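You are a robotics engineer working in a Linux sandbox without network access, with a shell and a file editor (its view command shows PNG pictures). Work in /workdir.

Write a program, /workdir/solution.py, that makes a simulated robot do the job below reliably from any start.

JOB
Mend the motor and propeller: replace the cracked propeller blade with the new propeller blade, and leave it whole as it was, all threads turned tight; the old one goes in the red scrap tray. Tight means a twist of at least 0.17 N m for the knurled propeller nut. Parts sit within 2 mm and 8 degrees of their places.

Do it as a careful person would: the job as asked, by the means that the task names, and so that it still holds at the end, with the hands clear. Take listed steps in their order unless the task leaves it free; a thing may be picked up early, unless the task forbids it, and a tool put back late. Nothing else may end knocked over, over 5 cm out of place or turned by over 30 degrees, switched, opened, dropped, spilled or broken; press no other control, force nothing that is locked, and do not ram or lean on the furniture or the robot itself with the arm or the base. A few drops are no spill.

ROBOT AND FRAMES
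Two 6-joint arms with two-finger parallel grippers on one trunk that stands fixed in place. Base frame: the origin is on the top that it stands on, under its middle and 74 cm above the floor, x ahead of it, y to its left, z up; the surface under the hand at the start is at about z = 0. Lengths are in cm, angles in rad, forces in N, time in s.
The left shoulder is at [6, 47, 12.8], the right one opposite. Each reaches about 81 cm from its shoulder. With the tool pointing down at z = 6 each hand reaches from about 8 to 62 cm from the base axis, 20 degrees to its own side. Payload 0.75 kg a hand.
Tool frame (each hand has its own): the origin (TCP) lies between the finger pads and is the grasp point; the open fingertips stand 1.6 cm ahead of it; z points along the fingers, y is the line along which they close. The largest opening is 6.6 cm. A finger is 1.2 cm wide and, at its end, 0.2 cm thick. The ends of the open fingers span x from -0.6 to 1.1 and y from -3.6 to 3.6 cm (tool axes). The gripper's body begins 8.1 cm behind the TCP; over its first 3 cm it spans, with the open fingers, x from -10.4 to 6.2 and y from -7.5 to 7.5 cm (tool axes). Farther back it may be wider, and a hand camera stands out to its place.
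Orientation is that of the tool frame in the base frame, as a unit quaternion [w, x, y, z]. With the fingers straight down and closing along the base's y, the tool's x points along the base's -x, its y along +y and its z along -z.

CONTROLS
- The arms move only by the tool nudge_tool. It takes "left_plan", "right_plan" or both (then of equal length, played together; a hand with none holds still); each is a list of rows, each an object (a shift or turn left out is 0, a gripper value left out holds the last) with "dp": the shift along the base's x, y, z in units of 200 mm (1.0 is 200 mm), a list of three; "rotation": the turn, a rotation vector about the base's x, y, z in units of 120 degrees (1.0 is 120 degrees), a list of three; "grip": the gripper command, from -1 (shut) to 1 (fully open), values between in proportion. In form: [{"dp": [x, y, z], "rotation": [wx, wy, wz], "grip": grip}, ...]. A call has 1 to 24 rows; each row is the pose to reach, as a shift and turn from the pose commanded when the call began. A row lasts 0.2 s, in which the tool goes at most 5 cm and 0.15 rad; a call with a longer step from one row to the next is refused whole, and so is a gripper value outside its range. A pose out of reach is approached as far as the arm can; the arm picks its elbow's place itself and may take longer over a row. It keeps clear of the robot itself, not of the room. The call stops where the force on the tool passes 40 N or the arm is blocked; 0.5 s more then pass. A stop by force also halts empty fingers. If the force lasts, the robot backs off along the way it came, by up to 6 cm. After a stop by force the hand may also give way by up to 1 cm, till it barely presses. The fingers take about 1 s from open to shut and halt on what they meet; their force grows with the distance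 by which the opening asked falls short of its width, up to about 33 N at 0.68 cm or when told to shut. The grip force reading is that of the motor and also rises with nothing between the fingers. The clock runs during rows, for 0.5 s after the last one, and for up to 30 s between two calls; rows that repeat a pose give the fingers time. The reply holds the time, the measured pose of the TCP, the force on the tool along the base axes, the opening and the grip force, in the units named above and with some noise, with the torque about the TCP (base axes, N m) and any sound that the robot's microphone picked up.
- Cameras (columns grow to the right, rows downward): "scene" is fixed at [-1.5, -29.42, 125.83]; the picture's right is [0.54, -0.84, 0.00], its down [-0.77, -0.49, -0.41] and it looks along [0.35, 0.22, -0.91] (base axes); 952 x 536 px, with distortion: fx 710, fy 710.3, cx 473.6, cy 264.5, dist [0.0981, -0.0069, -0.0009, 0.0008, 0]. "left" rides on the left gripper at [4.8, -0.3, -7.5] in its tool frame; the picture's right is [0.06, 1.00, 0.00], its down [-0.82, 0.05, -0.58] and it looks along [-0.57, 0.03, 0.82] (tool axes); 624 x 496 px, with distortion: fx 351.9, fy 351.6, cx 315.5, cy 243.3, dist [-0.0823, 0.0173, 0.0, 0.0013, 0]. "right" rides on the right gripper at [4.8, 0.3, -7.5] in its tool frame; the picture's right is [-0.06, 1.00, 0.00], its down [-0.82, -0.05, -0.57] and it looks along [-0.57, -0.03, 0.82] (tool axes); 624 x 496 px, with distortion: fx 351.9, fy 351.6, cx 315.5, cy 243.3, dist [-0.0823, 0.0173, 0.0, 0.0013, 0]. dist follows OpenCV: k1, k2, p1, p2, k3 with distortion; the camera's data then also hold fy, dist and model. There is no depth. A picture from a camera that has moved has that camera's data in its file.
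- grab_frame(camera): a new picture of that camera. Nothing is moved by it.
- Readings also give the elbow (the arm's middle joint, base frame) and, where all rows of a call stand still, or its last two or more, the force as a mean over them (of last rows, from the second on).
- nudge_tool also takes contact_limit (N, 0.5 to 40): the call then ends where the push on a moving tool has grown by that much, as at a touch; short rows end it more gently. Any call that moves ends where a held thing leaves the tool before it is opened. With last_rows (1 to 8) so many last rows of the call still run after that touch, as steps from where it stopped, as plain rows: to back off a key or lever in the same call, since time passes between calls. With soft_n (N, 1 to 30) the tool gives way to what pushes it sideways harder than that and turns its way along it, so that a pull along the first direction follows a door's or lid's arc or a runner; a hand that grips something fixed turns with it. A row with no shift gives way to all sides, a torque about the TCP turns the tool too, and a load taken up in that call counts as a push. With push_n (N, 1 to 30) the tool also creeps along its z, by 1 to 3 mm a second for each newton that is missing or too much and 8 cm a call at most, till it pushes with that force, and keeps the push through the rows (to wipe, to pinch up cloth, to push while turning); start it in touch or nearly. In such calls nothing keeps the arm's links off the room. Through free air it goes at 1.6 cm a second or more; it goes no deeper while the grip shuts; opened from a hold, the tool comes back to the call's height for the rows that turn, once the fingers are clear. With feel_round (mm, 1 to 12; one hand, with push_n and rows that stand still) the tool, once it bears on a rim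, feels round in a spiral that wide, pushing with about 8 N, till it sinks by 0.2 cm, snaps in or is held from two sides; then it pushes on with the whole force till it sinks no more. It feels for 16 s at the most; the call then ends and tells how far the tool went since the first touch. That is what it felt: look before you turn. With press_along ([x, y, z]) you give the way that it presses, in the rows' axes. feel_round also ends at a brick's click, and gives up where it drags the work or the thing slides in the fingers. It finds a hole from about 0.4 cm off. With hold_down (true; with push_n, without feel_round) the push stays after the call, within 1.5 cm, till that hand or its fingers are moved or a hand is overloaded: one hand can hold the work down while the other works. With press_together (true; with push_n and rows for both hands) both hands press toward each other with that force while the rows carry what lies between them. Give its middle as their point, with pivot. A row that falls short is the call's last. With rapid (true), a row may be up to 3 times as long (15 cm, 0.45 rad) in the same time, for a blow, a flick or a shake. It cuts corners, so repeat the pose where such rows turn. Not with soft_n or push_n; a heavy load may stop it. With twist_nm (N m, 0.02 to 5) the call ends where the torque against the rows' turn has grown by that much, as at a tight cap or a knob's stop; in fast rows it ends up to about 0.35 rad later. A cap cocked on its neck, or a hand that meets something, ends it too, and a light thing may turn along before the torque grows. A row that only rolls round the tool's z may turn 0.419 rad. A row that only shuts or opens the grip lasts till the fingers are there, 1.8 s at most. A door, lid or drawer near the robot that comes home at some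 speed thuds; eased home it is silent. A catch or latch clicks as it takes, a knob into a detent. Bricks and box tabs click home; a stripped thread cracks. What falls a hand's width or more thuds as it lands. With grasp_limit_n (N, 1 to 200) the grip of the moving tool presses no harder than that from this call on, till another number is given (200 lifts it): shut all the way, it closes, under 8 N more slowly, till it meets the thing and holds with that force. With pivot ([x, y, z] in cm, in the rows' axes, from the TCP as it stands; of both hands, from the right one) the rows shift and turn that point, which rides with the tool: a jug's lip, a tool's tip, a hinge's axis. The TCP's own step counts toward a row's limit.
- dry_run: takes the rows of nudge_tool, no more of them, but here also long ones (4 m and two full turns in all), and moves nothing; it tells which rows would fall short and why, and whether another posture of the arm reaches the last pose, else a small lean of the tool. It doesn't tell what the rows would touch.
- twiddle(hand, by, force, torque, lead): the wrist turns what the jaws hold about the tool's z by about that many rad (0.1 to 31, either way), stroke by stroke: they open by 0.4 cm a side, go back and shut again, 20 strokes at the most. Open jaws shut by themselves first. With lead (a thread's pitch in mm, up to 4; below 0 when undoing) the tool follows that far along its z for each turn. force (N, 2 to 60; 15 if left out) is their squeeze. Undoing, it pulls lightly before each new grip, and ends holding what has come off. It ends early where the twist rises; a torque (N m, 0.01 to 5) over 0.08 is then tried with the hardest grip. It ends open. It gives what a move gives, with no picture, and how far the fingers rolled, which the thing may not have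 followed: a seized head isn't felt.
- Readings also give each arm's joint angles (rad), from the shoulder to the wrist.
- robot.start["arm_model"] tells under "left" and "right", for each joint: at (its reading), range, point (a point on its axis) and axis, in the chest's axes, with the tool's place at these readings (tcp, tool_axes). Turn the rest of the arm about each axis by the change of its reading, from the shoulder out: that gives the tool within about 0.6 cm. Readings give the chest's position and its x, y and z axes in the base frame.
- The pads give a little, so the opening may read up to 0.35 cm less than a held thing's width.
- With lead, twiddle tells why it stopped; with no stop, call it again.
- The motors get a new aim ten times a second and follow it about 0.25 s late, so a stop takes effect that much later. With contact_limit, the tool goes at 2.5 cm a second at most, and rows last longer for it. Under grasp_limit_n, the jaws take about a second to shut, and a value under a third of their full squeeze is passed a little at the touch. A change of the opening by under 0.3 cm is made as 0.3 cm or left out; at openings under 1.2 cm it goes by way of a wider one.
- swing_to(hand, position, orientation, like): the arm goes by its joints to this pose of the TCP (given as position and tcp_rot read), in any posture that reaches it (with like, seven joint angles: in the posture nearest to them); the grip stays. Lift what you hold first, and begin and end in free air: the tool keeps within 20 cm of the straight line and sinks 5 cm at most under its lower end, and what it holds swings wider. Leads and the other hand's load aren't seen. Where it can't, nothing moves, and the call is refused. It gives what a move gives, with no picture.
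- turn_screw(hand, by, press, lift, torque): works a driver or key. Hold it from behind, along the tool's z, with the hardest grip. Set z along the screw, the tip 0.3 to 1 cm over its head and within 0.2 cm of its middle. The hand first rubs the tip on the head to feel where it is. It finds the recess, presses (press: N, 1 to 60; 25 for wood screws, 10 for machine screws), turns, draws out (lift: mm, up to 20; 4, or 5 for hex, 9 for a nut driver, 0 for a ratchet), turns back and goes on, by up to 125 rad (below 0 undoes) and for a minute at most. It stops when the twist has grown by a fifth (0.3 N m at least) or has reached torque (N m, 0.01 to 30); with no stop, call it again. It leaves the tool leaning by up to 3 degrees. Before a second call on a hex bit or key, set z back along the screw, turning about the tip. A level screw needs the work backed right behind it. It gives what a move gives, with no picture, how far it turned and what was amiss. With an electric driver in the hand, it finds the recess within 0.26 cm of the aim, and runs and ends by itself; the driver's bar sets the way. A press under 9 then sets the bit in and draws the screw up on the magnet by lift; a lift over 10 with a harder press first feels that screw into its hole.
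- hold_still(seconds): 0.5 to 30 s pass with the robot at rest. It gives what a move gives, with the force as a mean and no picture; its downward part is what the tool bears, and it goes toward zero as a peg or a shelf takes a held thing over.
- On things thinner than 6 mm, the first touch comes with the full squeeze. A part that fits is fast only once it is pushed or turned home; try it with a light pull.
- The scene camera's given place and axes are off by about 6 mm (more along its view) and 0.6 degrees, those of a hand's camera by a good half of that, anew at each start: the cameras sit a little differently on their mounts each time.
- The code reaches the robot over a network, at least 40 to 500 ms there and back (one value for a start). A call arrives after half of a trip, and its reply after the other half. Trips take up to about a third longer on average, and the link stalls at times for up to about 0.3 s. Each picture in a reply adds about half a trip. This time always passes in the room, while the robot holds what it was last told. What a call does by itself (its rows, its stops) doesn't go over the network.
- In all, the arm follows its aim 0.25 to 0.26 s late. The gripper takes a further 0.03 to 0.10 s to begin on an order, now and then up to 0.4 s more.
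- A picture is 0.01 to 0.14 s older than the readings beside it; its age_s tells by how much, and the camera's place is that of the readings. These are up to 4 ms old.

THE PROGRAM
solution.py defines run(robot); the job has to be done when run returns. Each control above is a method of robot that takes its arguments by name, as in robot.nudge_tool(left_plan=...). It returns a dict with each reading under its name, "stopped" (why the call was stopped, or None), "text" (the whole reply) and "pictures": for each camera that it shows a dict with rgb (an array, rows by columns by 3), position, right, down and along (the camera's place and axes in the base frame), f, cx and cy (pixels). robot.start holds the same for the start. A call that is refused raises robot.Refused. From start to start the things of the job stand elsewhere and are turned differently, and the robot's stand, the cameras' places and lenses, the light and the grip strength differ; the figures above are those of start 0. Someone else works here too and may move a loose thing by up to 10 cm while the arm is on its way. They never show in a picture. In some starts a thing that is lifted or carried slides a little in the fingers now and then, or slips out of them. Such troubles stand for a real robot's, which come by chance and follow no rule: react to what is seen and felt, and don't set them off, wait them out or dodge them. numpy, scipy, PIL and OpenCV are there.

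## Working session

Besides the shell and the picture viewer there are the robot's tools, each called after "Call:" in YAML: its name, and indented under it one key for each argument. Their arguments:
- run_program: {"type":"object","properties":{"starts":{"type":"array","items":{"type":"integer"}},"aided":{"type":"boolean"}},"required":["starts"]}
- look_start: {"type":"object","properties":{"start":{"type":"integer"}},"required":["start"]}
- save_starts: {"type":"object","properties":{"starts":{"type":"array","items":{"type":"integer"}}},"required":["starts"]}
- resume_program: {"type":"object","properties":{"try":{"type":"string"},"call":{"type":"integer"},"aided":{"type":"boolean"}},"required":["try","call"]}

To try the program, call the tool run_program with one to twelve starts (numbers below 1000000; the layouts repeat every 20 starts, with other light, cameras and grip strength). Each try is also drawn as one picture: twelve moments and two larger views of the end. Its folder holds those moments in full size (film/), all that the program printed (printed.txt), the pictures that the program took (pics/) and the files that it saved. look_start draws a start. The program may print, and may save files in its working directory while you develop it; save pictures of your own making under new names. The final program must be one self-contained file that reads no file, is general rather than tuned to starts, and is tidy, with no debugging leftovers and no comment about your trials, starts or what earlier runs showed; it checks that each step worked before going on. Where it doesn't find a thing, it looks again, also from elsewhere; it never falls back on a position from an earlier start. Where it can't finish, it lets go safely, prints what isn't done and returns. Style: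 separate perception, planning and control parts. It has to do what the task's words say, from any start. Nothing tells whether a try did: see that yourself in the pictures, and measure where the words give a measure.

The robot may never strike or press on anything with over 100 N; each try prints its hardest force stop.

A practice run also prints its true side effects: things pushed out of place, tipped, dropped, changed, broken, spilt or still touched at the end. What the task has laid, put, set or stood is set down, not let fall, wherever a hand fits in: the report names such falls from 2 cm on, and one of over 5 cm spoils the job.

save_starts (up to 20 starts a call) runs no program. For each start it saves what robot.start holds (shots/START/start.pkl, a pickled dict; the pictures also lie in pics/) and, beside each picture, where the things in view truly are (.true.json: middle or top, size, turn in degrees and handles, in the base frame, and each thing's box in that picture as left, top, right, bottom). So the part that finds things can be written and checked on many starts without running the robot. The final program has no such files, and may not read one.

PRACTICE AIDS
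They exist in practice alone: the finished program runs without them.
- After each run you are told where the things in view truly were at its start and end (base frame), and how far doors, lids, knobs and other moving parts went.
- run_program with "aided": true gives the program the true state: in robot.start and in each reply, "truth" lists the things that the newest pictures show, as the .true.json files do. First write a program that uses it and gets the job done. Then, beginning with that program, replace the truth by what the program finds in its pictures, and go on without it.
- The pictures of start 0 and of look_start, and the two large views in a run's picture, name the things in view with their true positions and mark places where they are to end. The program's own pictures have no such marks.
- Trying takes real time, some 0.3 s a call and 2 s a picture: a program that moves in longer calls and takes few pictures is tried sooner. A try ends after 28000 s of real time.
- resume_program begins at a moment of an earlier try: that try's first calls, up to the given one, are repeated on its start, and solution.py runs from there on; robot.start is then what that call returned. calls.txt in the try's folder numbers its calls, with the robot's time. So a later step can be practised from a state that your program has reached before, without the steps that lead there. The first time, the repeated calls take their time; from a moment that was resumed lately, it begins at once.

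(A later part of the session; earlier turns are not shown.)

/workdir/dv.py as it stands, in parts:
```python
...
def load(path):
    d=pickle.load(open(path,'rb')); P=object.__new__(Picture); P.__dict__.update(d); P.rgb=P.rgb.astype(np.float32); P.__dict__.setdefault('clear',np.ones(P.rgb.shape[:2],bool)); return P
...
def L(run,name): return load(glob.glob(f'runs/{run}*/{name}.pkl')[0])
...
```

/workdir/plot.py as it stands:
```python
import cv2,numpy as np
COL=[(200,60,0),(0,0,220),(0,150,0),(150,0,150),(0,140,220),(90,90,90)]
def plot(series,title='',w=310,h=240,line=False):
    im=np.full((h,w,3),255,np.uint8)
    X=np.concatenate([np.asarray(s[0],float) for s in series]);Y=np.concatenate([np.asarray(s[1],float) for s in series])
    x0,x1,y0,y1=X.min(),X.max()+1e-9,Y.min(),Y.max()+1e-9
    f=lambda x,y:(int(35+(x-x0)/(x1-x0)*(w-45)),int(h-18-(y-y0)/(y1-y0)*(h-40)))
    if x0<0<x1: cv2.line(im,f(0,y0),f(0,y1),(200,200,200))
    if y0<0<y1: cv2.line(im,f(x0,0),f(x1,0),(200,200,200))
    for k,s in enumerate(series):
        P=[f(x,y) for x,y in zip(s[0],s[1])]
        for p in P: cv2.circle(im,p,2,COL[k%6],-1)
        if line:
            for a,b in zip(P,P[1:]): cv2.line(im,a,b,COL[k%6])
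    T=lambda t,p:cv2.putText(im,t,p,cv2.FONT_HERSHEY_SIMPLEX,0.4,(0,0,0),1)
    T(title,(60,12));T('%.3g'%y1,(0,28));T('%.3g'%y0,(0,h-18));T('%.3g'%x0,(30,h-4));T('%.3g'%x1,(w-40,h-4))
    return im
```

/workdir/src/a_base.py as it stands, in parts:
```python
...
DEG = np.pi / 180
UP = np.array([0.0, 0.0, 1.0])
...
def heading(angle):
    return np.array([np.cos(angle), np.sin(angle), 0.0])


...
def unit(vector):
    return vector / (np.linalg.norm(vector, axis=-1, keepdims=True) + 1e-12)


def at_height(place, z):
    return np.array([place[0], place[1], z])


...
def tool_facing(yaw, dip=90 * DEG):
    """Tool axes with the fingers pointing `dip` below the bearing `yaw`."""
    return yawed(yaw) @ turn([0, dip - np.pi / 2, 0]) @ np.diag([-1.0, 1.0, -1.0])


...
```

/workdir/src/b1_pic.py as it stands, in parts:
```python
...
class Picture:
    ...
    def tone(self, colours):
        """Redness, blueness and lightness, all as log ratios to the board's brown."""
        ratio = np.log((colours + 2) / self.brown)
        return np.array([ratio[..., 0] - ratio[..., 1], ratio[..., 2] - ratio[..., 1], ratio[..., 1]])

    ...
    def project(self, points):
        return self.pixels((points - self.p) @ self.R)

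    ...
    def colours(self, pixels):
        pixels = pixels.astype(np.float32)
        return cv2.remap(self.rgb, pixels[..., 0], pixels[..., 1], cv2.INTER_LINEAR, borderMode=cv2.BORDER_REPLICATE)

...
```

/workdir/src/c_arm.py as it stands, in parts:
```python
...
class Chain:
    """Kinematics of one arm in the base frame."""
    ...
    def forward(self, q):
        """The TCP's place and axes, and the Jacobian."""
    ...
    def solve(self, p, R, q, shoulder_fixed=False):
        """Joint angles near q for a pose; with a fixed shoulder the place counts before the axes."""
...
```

View /workdir/tmp/m.png

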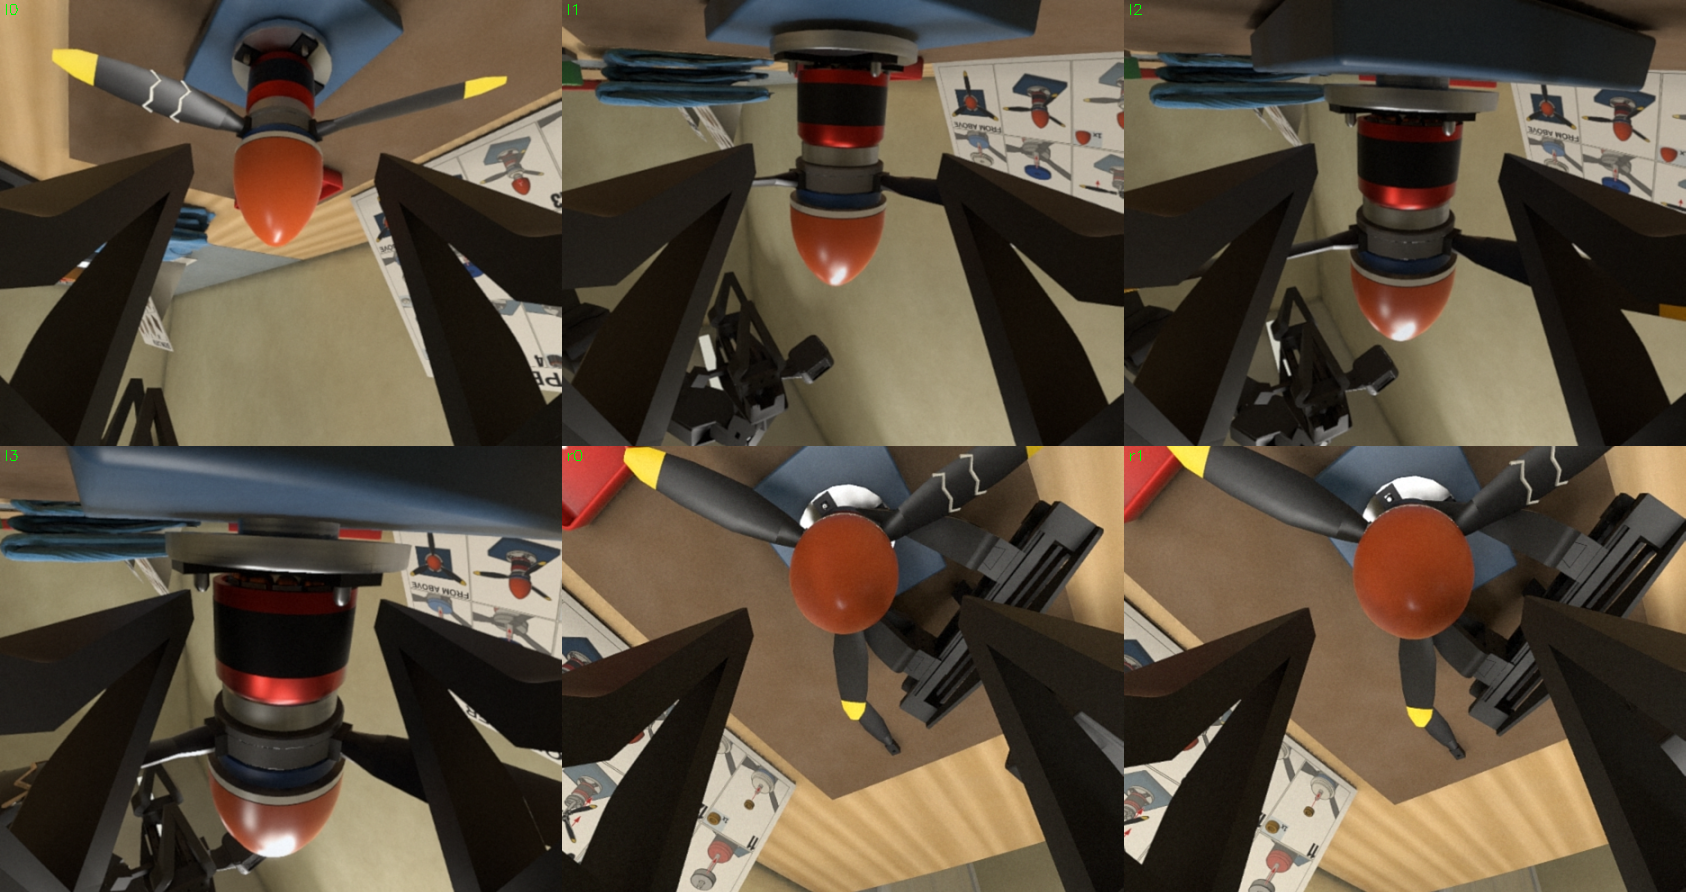

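```bash
cd /workdir; python3 - <<'E'
exec(open('dv.py').read())
for n in ('l0','l1','l2','l3'):
    P=L('017',n); d=unit(at_height(P.p,0)); z=np.arange(4,11.5,0.02)
    t=P.tone(P.colours(P.project((2.1*d+z[:,None]*UP)[None])))[:,0]; red=t[0]>0.5
    print(n,P.p,z[1:][red[1:]!=red[:-1]], t[:,abs(z-4.9)<0.01].T,t[:,abs(z-6)<0.01].T,t[:,abs(z-7.3)<0.01].T)
P=L('017','r0')
for nm,u in (('tray',(30,30)),('tray2',(8,80)),('spinner',(310,140)),('spinner2',(340,100))): print(nm,P.tone(P.rgb[u[1],u[0]]))
P=L('027','h0')
for nm,u in (('tray',(535,460)),('spinner',(335,460)),('white',(335,365)),('blue',(435,385)),('nut',(402,452)),('washer',(460,445)),('foil',(328,200)),('yellow',(330,255)),('root',(325,138))): print(nm,P.tone(P.rgb[u[1],u[0]]))
E
```

```text
l0 [-8.16 13.66 20.03] [ 4.38  5.26  6.76  8.02 10.7 ] [[ 1.71  0.02 -2.67]] [[-0.31  0.48 -2.34]] [[ 1.98 -0.52 -2.38]]
l1 [-8.11 13.6   6.01] [ 4.62  5.38  6.92  7.94 11.18] [[ 2.02 -0.52 -2.53]] [[ 0.06 -0.   -2.24]] [[ 1.52 -0.27 -1.76]]
l2 [-6.77 11.17  3.42] [ 4.5   4.66  4.76  5.38  6.92  7.76 11.36] [[ 1.71 -0.1  -2.43]] [[ 0.15  0.2  -2.48]] [[ 1.25  0.05 -0.86]]
l3 [-5.11  8.35  3.5 ] [4.38 4.56 4.68 5.28 6.94 7.68] [[ 1.94 -0.43 -2.7 ]] [[-0.02 -0.03 -2.12]] [[ 1.04  0.12 -0.28]]
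tray [ 0.81  0.18 -0.31]
tray2 [ 1.84 -0.24 -2.12]
spinner [ 0.59 -0.53 -0.44]
spinner2 [ 0.59 -0.43 -0.47]
tray [ 1.45 -0.01 -1.44]
spinner [ 0.66 -0.5  -0.21]
white [-0.22  0.29  0.81]
blue [-0.69  0.78  0.22]
nut [-0.2   0.26  0.57]
washer [ 0.06 -1.1  -0.14]
foil [-0.17  0.26 -0.65]
yellow [-0.13 -0.8   0.71]
root [-0.19  0.28  0.2 ]
```

```bash
cd /workdir; python3 - <<'E'
exec(open('dv.py').read())
for s in range(20):
    T=json.load(open(glob.glob(f'shots/{s}/pics/*scene.true.json')[0])) if glob.glob(f'shots/{s}/pics/*scene.true.json') else None
    T=T if isinstance(T,list) else T.get('things',T)
    st=[t for t in T if t['name']=='motor stand'][0]['centre']; tr=[t for t in T if 'tray' in t['name']][0]
    c=np.array(tr.get('top',tr.get('centre'))); S=pickle.load(open(f'shots/{s}/start.pkl','rb')); ch=Chain(S,'right')
    h=heading(tr['yaw']*DEG)
    print(s,st[:2],(c-st)[:2],tr['yaw'],[round(np.linalg.norm((c+k*3.3*h-ch.points[0])[:2]),1) for k in (1,-1)],ch.points[0],S['right_position'],S['left_position'])
S=pickle.load(open('shots/0/start.pkl','rb')); ch=Chain(S,'right'); print(ch.range/DEG, ch.home/DEG)
for z in (3,8,13,17,20):
    for r in np.arange(50,66,0.5):
        p=np.r_[ch.points[0][:2]+r*heading(1.0)[:2],z]; R=tool_facing(1.0); q=ch.solve(p,R,ch.home); q=ch.solve(p,R,q)
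        if np.linalg.norm(ch.forward(q)[0]-p)>0.05 or (q<ch.range[:,0]).any() or (q>ch.range[:,1]).any(): print(z,r,q/DEG); break
E
```

```text
0 [33.0, -1.5] [ 12.5 -19. ] 90.0 [np.float64(49.5), np.float64(45.8)] [  6.   -47.03   8.01] [30.61, -17.76, 26.19] [33.55, 11.42, 26.08]
1 [33.0, -6.5] [  2.6 -12.4] -173.0 [np.float64(38.2), np.float64(43.5)] [  6.01 -47.     8.  ] [29.78, -19.16, 26.3] [34.61, 7.82, 26.09]
2 [33.0, -1.5] [ 12.5 -19. ] 90.0 [np.float64(49.5), np.float64(45.8)] [  5.99 -47.     8.  ] [30.78, -17.58, 26.19] [33.48, 11.79, 26.13]
3 [33.0, -6.5] [ 12.5 -19. ] 90.0 [np.float64(46.6), np.float64(43.5)] [  6.   -46.99   7.99] [31.1, -16.95, 26.16] [28.87, 3.65, 26.02]
4 [33.0, -1.5] [  2.5 -14.2] 18.0 [np.float64(45.9), np.float64(40.1)] [  5.99 -46.99   8.01] [27.01, -10.61, 29.97] [27.79, 8.48, 28.64]
5 [33.0, -1.5] [12.8 -4.8] -91.0 [np.float64(54.6), np.float64(59.4)] [  6.01 -46.99   8.01] [33.78, -10.67, 26.09] [27.53, 9.19, 29.71]
6 [33.0, -1.5] [ 12.5 -19. ] 90.0 [np.float64(49.5), np.float64(45.8)] [  6.   -47.     7.99] [32.12, -15.0, 26.14] [32.43, 14.3, 26.11]
7 [33.0, -1.5] [  3.8 -13.3] -176.0 [np.float64(42.2), np.float64(47.0)] [  6.01 -47.     8.01] [31.25, -16.86, 29.13] [33.55, 11.51, 26.03]
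8 [33.0, -1.5] [ 12.5 -19. ] 90.0 [np.float64(49.5), np.float64(45.8)] [  5.98 -47.     7.99] [32.5, -13.98, 26.14] [32.38, 14.52, 26.12]
9 [33.0, -1.5] [ 12.5 -19. ] 90.0 [np.float64(49.5), np.float64(45.8)] [  5.98 -47.     8.  ] [30.3, -18.42, 26.23] [27.89, 8.01, 29.87]
10 [33.0, -1.5] [ 12.5 -19. ] 90.0 [np.float64(49.5), np.float64(45.8)] [  5.99 -47.01   7.99] [30.4, -18.22, 26.2] [32.31, 14.62, 26.16]
11 [33.0, -6.5] [ 12.5 -19. ] 90.0 [np.float64(46.6), np.float64(43.5)] [  6.   -46.99   7.99] [27.69, -22.06, 30.81] [34.5, 8.27, 25.96]
12 [33.0, -1.5] [14.  -0.7] -75.0 [np.float64(59.0), np.float64(62.6)] [  6.   -47.     7.99] [33.51, -11.44, 26.11] [33.48, 11.7, 26.12]
13 [33.0, -1.5] [13.4 -0.1] -119.0 [np.float64(57.6), np.float64(64.0)] [  5.98 -46.99   8.  ] [32.66, -13.64, 26.07] [25.75, 13.31, 30.28]
14 [33.0, -1.5] [ 12.5 -19. ] 90.0 [np.float64(49.5), np.float64(45.8)] [  5.99 -47.01   8.01] [31.54, -16.2, 26.21] [26.47, 11.92, 30.37]
15 [33.0, -1.5] [  5.  -13.4] -3.0 [np.float64(47.6), np.float64(43.2)] [  6.01 -47.01   8.  ] [32.85, -13.18, 26.18] [27.25, 9.98, 29.12]
16 [33.0, -1.5] [ 12.5 -19. ] 90.0 [np.float64(49.5), np.float64(45.8)] [  6.01 -46.99   8.02] [26.16, -12.47, 30.61] [34.2, 9.34, 26.01]
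17 [33.0, -1.5] [ 12.5 -19. ] 90.0 [np.float64(49.5), np.float64(45.8)] [  5.99 -47.01   8.02] [32.03, -15.08, 26.18] [32.03, 15.27, 26.13]
18 [33.0, -6.5] [ 12.5 -19. ] 90.0 [np.float64(46.6), np.float64(43.5)] [  5.99 -46.98   7.98] [34.4, -23.81, 26.23] [28.09, 7.44, 30.23]
19 [33.0, -1.5] [ 12.5 -19. ] 90.0 [np.float64(49.5), np.float64(45.8)] [  6.   -47.01   8.  ] [32.44, -14.23, 26.13] [32.54, 14.13, 26.06]
[[-175.  175.]
 [-104.   70.]
 [   2.  178.]
 [-175.  175.]
 [-105.  126.]
 [-175.  175.]] [49.86  5.43 76.82  0.11 98.52 49.74]
3 60.0 [ 57.29  70.     9.52  -0.   100.52  -0.05]
8 59.0 [ 57.29  64.89  10.14  -0.   105.01  -0.05]
13 57.5 [ 57.29  52.84  24.55  -0.   102.57  -0.05]
17 56.0 [ 57.29  62.26  -2.62  -0.   120.24  -0.05]
20 54.5 [ 57.29  58.68  -1.72  -0.   123.03  -0.05]
```

```bash
cd /workdir; for r in 017 018 025; do echo "== $r"; sed -n '/^def run/,$p' runs/${r}*/solution.py | cut -c1-220; done; cat runs/018*/printed.txt | cut -c1-170 | head -40; cat runs/025*/printed.txt | cut -c1-170| head -30
```

```text
== 017
def run(robot):
    job=begin(robot); L,R=job.left,job.right
    job.get_bearings(); job.hold_bell()
    W=tool_facing(60*DEG)
    R.move(pinching(at_height([0,0],18),W),W); keep(R.look(fresh_rig_outline,(25,12,6,3,3)),'r0',R); truth(job,'bell','blade')
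    print(R.settle(pinching(at_height([0,0],16),W),W)); keep(R.look(),'r1',R); show(R)
    print(R.settle(pinching(at_height([0,0],SPINNER.seat+SPINNER.bite),W),W)); keep(R.look(),'r2',R); show(R)
    R.grip(0); show(R,'grip'); keep(R.look(),'r3',R)
    R.move(pinching(at_height([0,0],15.5),W),W,step=0.6); show(R,'up'); keep(R.look(),'r4',R); truth(job,'bell','spinner')
    V=tool_facing(0); spot=np.array([-9.5,-24,0])
    R.move(pinching(at_height(spot,15),V),V); keep(R.look(),'r5',R)
    R.settle(pinching(at_height(spot,3.5),V),V); keep(R.look(),'r6',R); show(R)
    R.sink(pinching(at_height(spot,0),V),V); show(R,'sunk'); R.grip(6.6)
    R.move(pinching(at_height(spot,8),V),V); keep(R.look(),'r7',R);truth(job,'spinner')
    R.move(pinching(at_height(spot,15),V),V)
    R.move(pinching(at_height([0,0],15.5),W),W); keep(R.look(),'r8',R)
    checkpoint(job,'nut')
== 018
def run(robot):
    job=begin(robot); L,R=job.left,job.right
    L.play([(L.aim[0]-0.5*UP,L.aim[1])]); show(L,'preload'); R.look(); truth(job,'bell')
    W=tool_facing(60*DEG); W0=tool_facing(60*DEG-2.6); ax=np.array([0,-0.1,0]); z=12.15
    R.settle(ax+17.2*UP,W); keep(R.look(),'n0',R)
    R.roll(2.6,width=3.8); keep(R.look(),'n1',R)
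    for k in range(11):
        ok=R.settle(ax+(z+1.55)*UP,W0,across=0.08,upright=0.12); show(R,f'pre{k} {ok}')
        R.grip(0); R.roll(-5.2); z+=0.125; show(R,'turned')
        if k>=5:
            p,A=R.aim; z0=R.p[2]; L.take(R.reply); l0=L.p[2]
            R.play([(p+0.5*UP,A),(p+1.2*UP,A)]); L.take(R.reply); print('  pull',R.p[2]-z0,L.p[2]-l0,R.force,L.force)
            keep(R.look(),f'p{k}',R); truth(job,'nut','bell')
            if R.p[2]-z0>0.9: break
            R.play([(p,A)])
        R.grip(3.8); R.roll(5.2)
    checkpoint(job,'nutoff')
== 025
def run(robot):
    job=begin(robot); L,R=job.left,job.right
    def st(tag):
        R.look(); h=tru(job,'grey propeller hub'); b=tru(job,'cracked propeller blade'); print(f'  {tag} z{R.p[2]:.2f} w{R.width} hub',h[0],h[2],h[3],'blade',b[0],round(b[1]/DEG),b[2],b[3]); return h,b
    for k,(r,z,dip,up) in enumerate(((2.85,9.05,100,4),(2.85,9.05,100,7),(2.85,9.05,100,11))):
        h,b=st('before'); yaw=b[1]; g=at_height(b[0],0)-heading(yaw)*(6.15-r)
        B=tool_facing(yaw,dip*DEG); print('TRY',r,z,dip,up)
        R.settle(pinching(at_height(g,11),B),B,across=0.2,upright=0.3); R.look()
        R.settle(pinching(at_height(g,z),B),B,across=0.06)
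        R.grip(0,grasp_limit_n=200); st('grip'); keep(R.snap(),f'g{k}',R)
        g=R.p+R.R@PINCH
        C=tool_facing(yaw,(dip-up)*DEG)
        for dz in (0.1,0.5,0.9,1.3):
            R.settle(pinching(g+dz*UP,C),C,step=0.2,tries=3); h,b=st('up')
        keep(R.snap(),f'u{k}',R)
        if h[0][2]<9.35: print('FREE'); break
        R.settle(pinching(at_height(g,z),B),B,tries=3); R.grip(2.8); R.move(pinching(at_height(g,12),B),B)
    checkpoint(job,'lifted')
preload #65 t62 l p [-0.6   1.06  6.55] tilt [ 28.1 -48.4] F [-2.   5.1  2. ] M [ 0.32  0.18 -0.06] w 4.09 32.8
   T red motor bell [ 0.  -0.1  9.1] -90.0 1 [4.9, 13.3]
pre0 True #80 t76 r p [-0.06 -0.14 13.64] tilt [-0.4 -0.7] F [1.2 3.2 0.1] M [-0.05  0.09 -0.01] w 3.79 0.0
turned #83 t81 r p [ 0.08 -0.09 13.65] tilt [-0.2 -0.6] F [-0.1  1.7 -0.5] M [ 0.27 -0.06 -0.08] w 2.38 32.7
pre1 True #88 t88 r p [ 0.03 -0.16 13.85] tilt [-0.4 -0.5] F [ 0.1 -0.8  0.1] M [-0.11  0.04 -0.03] w 3.78 0.2
turned #91 t93 r p [ 0.03 -0.09 13.93] tilt [-0.3 -0.2] F [7.1 9.  7.9] M [-0.28  0.04  0.  ] w 2.38 32.7
pre2 True #104 t108 r p [ 0.02 -0.09 13.94] tilt [ 0.1 -0.5] F [-0.9 -2.4 -1.6] M [ 0.09 -0.09  0.02] w 3.78 0.0
turned #107 t113 r p [ 0.05 -0.08 14.05] tilt [-0.  -0.3] F [-3.3 -4.5  1.4] M [ 0.3  -0.1  -0.06] w 2.35 32.6
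pre3 True #115 t122 r p [ 0.02 -0.11 14.13] tilt [-0.2 -0.4] F [-4.7 -7.2 -2.5] M [ 0.15 -0.05  0.  ] w 3.76 0.0
turned #118 t127 r p [ 0.06 -0.09 14.35] tilt [ 0.1 -0.1] F [5.1 7.6 8.1] M [-0.17  0.12  0.02] w 2.33 32.5
pre4 True #129 t140 r p [-0.03 -0.13 14.21] tilt [-0.2 -0.3] F [2.  3.4 1.6] M [-0.12  0.04  0.03] w 3.83 0.0
turned #132 t145 r p [ 0.03 -0.12 14.31] tilt [-0.1 -0.3] F [ 1.1  1.2 -0.3] M [-0.02 -0.04 -0.06] w 2.33 33.0
pre5 True #138 t153 r p [ 0.01 -0.1  14.44] tilt [-0.  -0.3] F [-4.8 -6.3 -3. ] M [ 0.11 -0.12  0.  ] w 3.83 0.1
turned #141 t158 r p [ 0.08 -0.09 14.56] tilt [-0.1 -0.2] F [1.7 1.3 3.6] M [-0.21  0.02 -0.03] w 2.33 33.3
  pull 0.22928450535149558 0.2086557193095615 [ -7.  -13.  -15.8] [-2.9  6.4  4.3]
   T red motor bell [ 0.  -0.2  9. ] -91.0 1 [4.8, 13.2]
   T knurled propeller nut [ 0.  -0.1 13.4] -108.0 1 [12.8, 14.0]
pre6 True #149 t167 r p [ 0.05 -0.13 14.48] tilt [ 0.1 -0.1] F [1.3 2.3 0.9] M [-0.07  0.07  0.02] w 3.83 0.1
turned #152 t172 r p [-0.02 -0.1  14.56] tilt [-0.1 -0.1] F [-3.  -4.4 -0.2] M [ 0.07  0.06 -0.04] w 2.34 33.4
  pull 0.2434743998084219 0.2269960723358615 [ -7.8 -10.1 -15.4] [-2.   3.7  4.8]
   T red motor bell [ 0.1 -0.1  9. ] -91.0 1 [4.8, 13.2]
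   T knurled propeller nut [ 0.2 -0.1 13.5] -170.0 1 [12.9, 14.1]
pre7 True #158 t179 r p [ 0.06 -0.15 14.68] tilt [ 0.3 -0. ] F [3.9 5.1 2.8] M [-0.15  0.02  0.03] w 3.84 0.1
turned #161 t184 r p [-0.05 -0.11 14.69] tilt [ 0.2 -0. ] F [-0.9 -0.4  0.9] M [-0.02  0.06 -0.04] w 2.35 33.3
  pull 1.1051507926213677 0.010803013730757982 [-3.9 -7.1 -2.7] [ 0.6  0.1 -1.2]
   T red motor bell [ 0.1 -0.2  8.8] -92.0 0 [4.6, 13.0]
   T knurled propeller nut [ 0.1 -0.2 14.4] 128.0 0 [13.9, 15.0]
CP nutoff 164
  before z14.82 w2.77 hub [ 0.  -0.1  9.2] 0 [8.6, 9.8] blade [-6.1 -0.3  9.1] -177 4 [8.3, 9.9]
TRY 2.85 9.05 100 4
  grip z10.53 w1.24 hub [ 0.  -0.1  9.2] 0 [8.6, 9.8] blade [-6.1 -0.2  9.1] -179 4 [8.4, 9.9]
  up z10.61 w1.24 hub [-0.1 -0.1  9.2] 0 [8.6, 9.8] blade [-6.2 -0.3  9.4] -178 1 [9.0, 9.8]
  up z11.08 w1.24 hub [-0.1 -0.1  9.2] 0 [8.6, 9.8] blade [-6.2 -0.3  9.9] -178 2 [9.5, 10.3]
  up z11.51 w1.24 hub [-0.1 -0.1  9.2] 0 [8.6, 9.8] blade [-6.1 -0.3 10.3] -178 2 [9.9, 10.7]
  up z12.09 w1.23 hub [-0.1 -0.1  9.2] 0 [8.6, 9.8] blade [-6.1 -0.2 10.9] -178 2 [10.5, 11.3]
FREE
CP lifted 306
```

```bash
cd /workdir && ls && wc -l src/* && cat mk.sh && cat dev/harness.py && cat src/a_base.py src/a_dims.py
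```

```text
an1.py
an10.py
an11.py
an12.py
an13.py
an14.py
an15.py
an2.py
an3.py
an4.py
an5.py
an6.py
an7.py
an8.py
an9.py
body.py
dev
dev.py
dev1.py
dev2.py
dv.py
ex.py
fing.py
kin0.py
lib0.py
mk.sh
mont.py
pics
plot.py
runs
sh.py
shots
solution.py
src
start0
tmp
vis0.py
vis1.py
   84 src/a_base.py
   22 src/a_dims.py
  196 src/b1_pic.py
   53 src/b2_rig.py
   74 src/b3_things.py
  232 src/c_arm.py
   43 src/e_job.py
  704 total
#!/bin/bash
# mk.sh [run_dir checkpoint]
( cat src/[a-z]*.py dev/harness.py; if [ -n "$1" ]; then echo "STATE='$(base64 -w0 runs/$1*/cp_$2.pkl)'"; fi; cat body.py ) > solution.py && python3 -c "import solution"
import pickle,base64,sys
np.set_printoptions(suppress=True,linewidth=220,precision=2)
class Proxy:
    def __init__(s,robot,n=0): s._r=robot; s.n=n; s.start=robot.start; s.Refused=robot.Refused; s.last=robot.start; s.truth=robot.start.get('truth'); s.t=0
    def __getattr__(s,k):
        f=getattr(s._r,k)
        def g(**kw):
            s.n+=1; r=f(**kw)
            if r.get('truth'): s.truth=r['truth']
            if 't' in r: s.last=r; s.t=r['t']
            if r.get('stopped'): print('  STOP',s.n,r['stopped'])
            ex=[l for l in r['text'].split('\n') if not l.startswith(('left','right','chest','t:','truth','taken')) and l.strip()]
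            if ex and not r.get('stopped'): print('  TEXT',s.n,'|'.join(ex)[:300])
            return r
        return g
    def __reduce__(s): return (type(None),())
def show(h,tag=''):
    print(f'{tag} #{h.robot.n} t{h.robot.t:.0f} {h.side[0]} p',h.p,'tilt',np.degrees(h.R[:2,2]).round(1),'F',h.force,'M',h.moment,'w',h.width,h.squeeze)
def truth(job,*keys):
    T=job.robot.truth or []; ax=getattr(job,'true_axis',np.zeros(3))
    for t in T:
        if 'centre' in t and any(k in t['name'] for k in keys): print('   T',t['name'][-22:],np.array(t['centre'])-ax,t.get('yaw'),t.get('tilt'),t.get('foot_top_z'))
def keep(pic,name,h=None):
    d={k:v for k,v in pic.__dict__.items() if k!='rgb'}; d['rgb']=pic.rgb.astype(np.uint8)
    if h is not None: d.update(tool=h.pose_at(h.q),width=h.width,truth=h.robot.truth,n=h.robot.n)
    pickle.dump(d,open(name+'.pkl','wb'))
def _pack(o):
    if isinstance(o,(Hand,Chain,Job)): return ('obj',type(o).__name__,{k:_pack(v) for k,v in o.__dict__.items() if k not in('robot','reply')})
    if isinstance(o,Part): return ('part',o.name)
    if type(o) is dict: return ('dict',[(_pack(k),_pack(v)) for k,v in o.items()])
    return ('raw',o)
def _unpack(d,robot):
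    if d[0]=='raw': return d[1]
    if d[0]=='part': return [p for p in globals().values() if isinstance(p,Part) and p.name==d[1]][0]
    if d[0]=='dict': return {_unpack(k,robot):_unpack(v,robot) for k,v in d[1]}
    o=object.__new__(globals()[d[1]]); o.__dict__.update({k:_unpack(v,robot) for k,v in d[2].items()}); o.robot=robot; o.reply=robot.start; return o
def checkpoint(job,name):
    job.right.play([job.right.aim])
    pickle.dump((job.robot.n,_pack(job)),open('cp_'+name+'.pkl','wb')); print('CP',name,job.robot.n)
def begin(robot):
    if 'STATE' in globals():
        n,d=pickle.loads(base64.b64decode(STATE)); return _unpack(d,Proxy(robot,n))
    job=Job(Proxy(robot))
    for t in robot.start.get('truth') or []:
        if t['name']=='motor stand': job.true_axis=np.r_[t['centre'][:2],0]
    return job
def tru(job,name,k=0):
    T=job.robot.truth; st=[t for t in T if t['name']=='motor stand'][0]
    t=[t for t in T if t['name']==name and 'centre' in t][k]
    return np.array(t['centre'])-np.r_[st['centre'][:2],0],t['yaw']*DEG,t['tilt'],t['foot_top_z']
"""Replaces the cracked blade of a model propeller.

The right hand takes the propeller apart and builds it up again; the left hand
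holds the motor bell against pulling and twisting and fetches the new blade.
All places are found with the hand cameras and are given in the rig frame: its
origin lies on the table under the motor's axis, its axes run along the board.
Lengths are in cm, angles in rad, forces in N.
"""
from collections import namedtuple

import cv2
import numpy as np
from scipy.spatial.transform import Rotation

# ---------------------------------------------------------------------------
# Geometry
# ---------------------------------------------------------------------------
DEG = np.pi / 180
UP = np.array([0.0, 0.0, 1.0])


def turn(vector):
    return Rotation.from_rotvec(vector).as_matrix()


def turn_of(matrix):
    return Rotation.from_matrix(matrix).as_rotvec()


def yawed(angle):
    return turn([0, 0, angle])


def heading(angle):
    return np.array([np.cos(angle), np.sin(angle), 0.0])


def bearing(vector):
    return np.arctan2(vector[1], vector[0])


def wrapped(angle):
    return (angle + np.pi) % (2 * np.pi) - np.pi


def unit(vector):
    return vector / (np.linalg.norm(vector, axis=-1, keepdims=True) + 1e-12)


def at_height(place, z):
    return np.array([place[0], place[1], z])


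def ramp(value, zero, one):
    """0 at `zero`, 1 at `one`, level beyond."""
    return np.clip((value - zero) / (one - zero), 0, 1)


def tool_facing(yaw, dip=90 * DEG):
    """Tool axes with the fingers pointing `dip` below the bearing `yaw`."""
    return yawed(yaw) @ turn([0, dip - np.pi / 2, 0]) @ np.diag([-1.0, 1.0, -1.0])


class Pose(namedtuple('Pose', 'p R')):
    """A place and axes."""

    def __matmul__(self, other):
        return Pose(self.p + self.R @ other.p, self.R @ other.R)

    def inverse(self):
        return Pose(-self.R.T @ self.p, self.R.T)

    def shifted(self, shift):
        return Pose(self.p + shift, self.R)

    @property
    def yaw(self):
        return bearing(self.R[:, 0])


class Unfinished(Exception):
    """A step of the job could not be done."""


# ---------------------------------------------------------------------------
# Dimensions
# ---------------------------------------------------------------------------
FINGER = np.array([[-1.574, 0.403, -2.5], [-0.101, -0.017, 1.472], [0.875, 0.032, 1.602], [1.551, 1.775, -2.0]])
PINCH = np.array([0.33, 0.0, 1.55])     # the middle between the fingertips, in the tool frame
BOARD_TOP = 1.2
HUB_TOP = 9.8
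SHAFT_TOP = 13.0
BORE = 0.45
PIN = 1.36                              # a blade pin's distance from the axis
BLADE_SHAPE = ((1.2, 0.55), (2.3, 0.73), (4.5, 1.09), (6.9, 1.0), (8.4, 0.9), (9.15, 0.78), (10.15, 0.3))

# A turned part: its foot's height on the motor, its (radius, height) profile, and the fingertips' height on it.
Part = namedtuple('Part', 'name seat height profile bite')
SPINNER = Part('spinner', 10.85, 5.0, ((2.47, 0), (2.47, 0.8), (2.4, 1.6), (2.22, 2.4), (1.95, 3.1), (1.63, 3.7),
                                  (1.26, 4.2), (0.88, 4.6), (0.55, 4.85), (0.05, 5.0)), 0.5)
NUT = Part('nut', 12.0, 1.1, ((1.23, 0), (1.23, 1.1)), 0.15)
WASHER = Part('washer', 11.4, 0.6, ((0.9, 0), (0.9, 0.6)), 0.1)
BACK_PLATE = Part('back plate', 10.5, 0.9, ((2.5, 0), (2.5, 0.4)), -0.1)
HUB_PLATE = Part('hub plate', 9.8, 0.7, ((2.2, 0), (2.2, 0.7)), 0.25)
```

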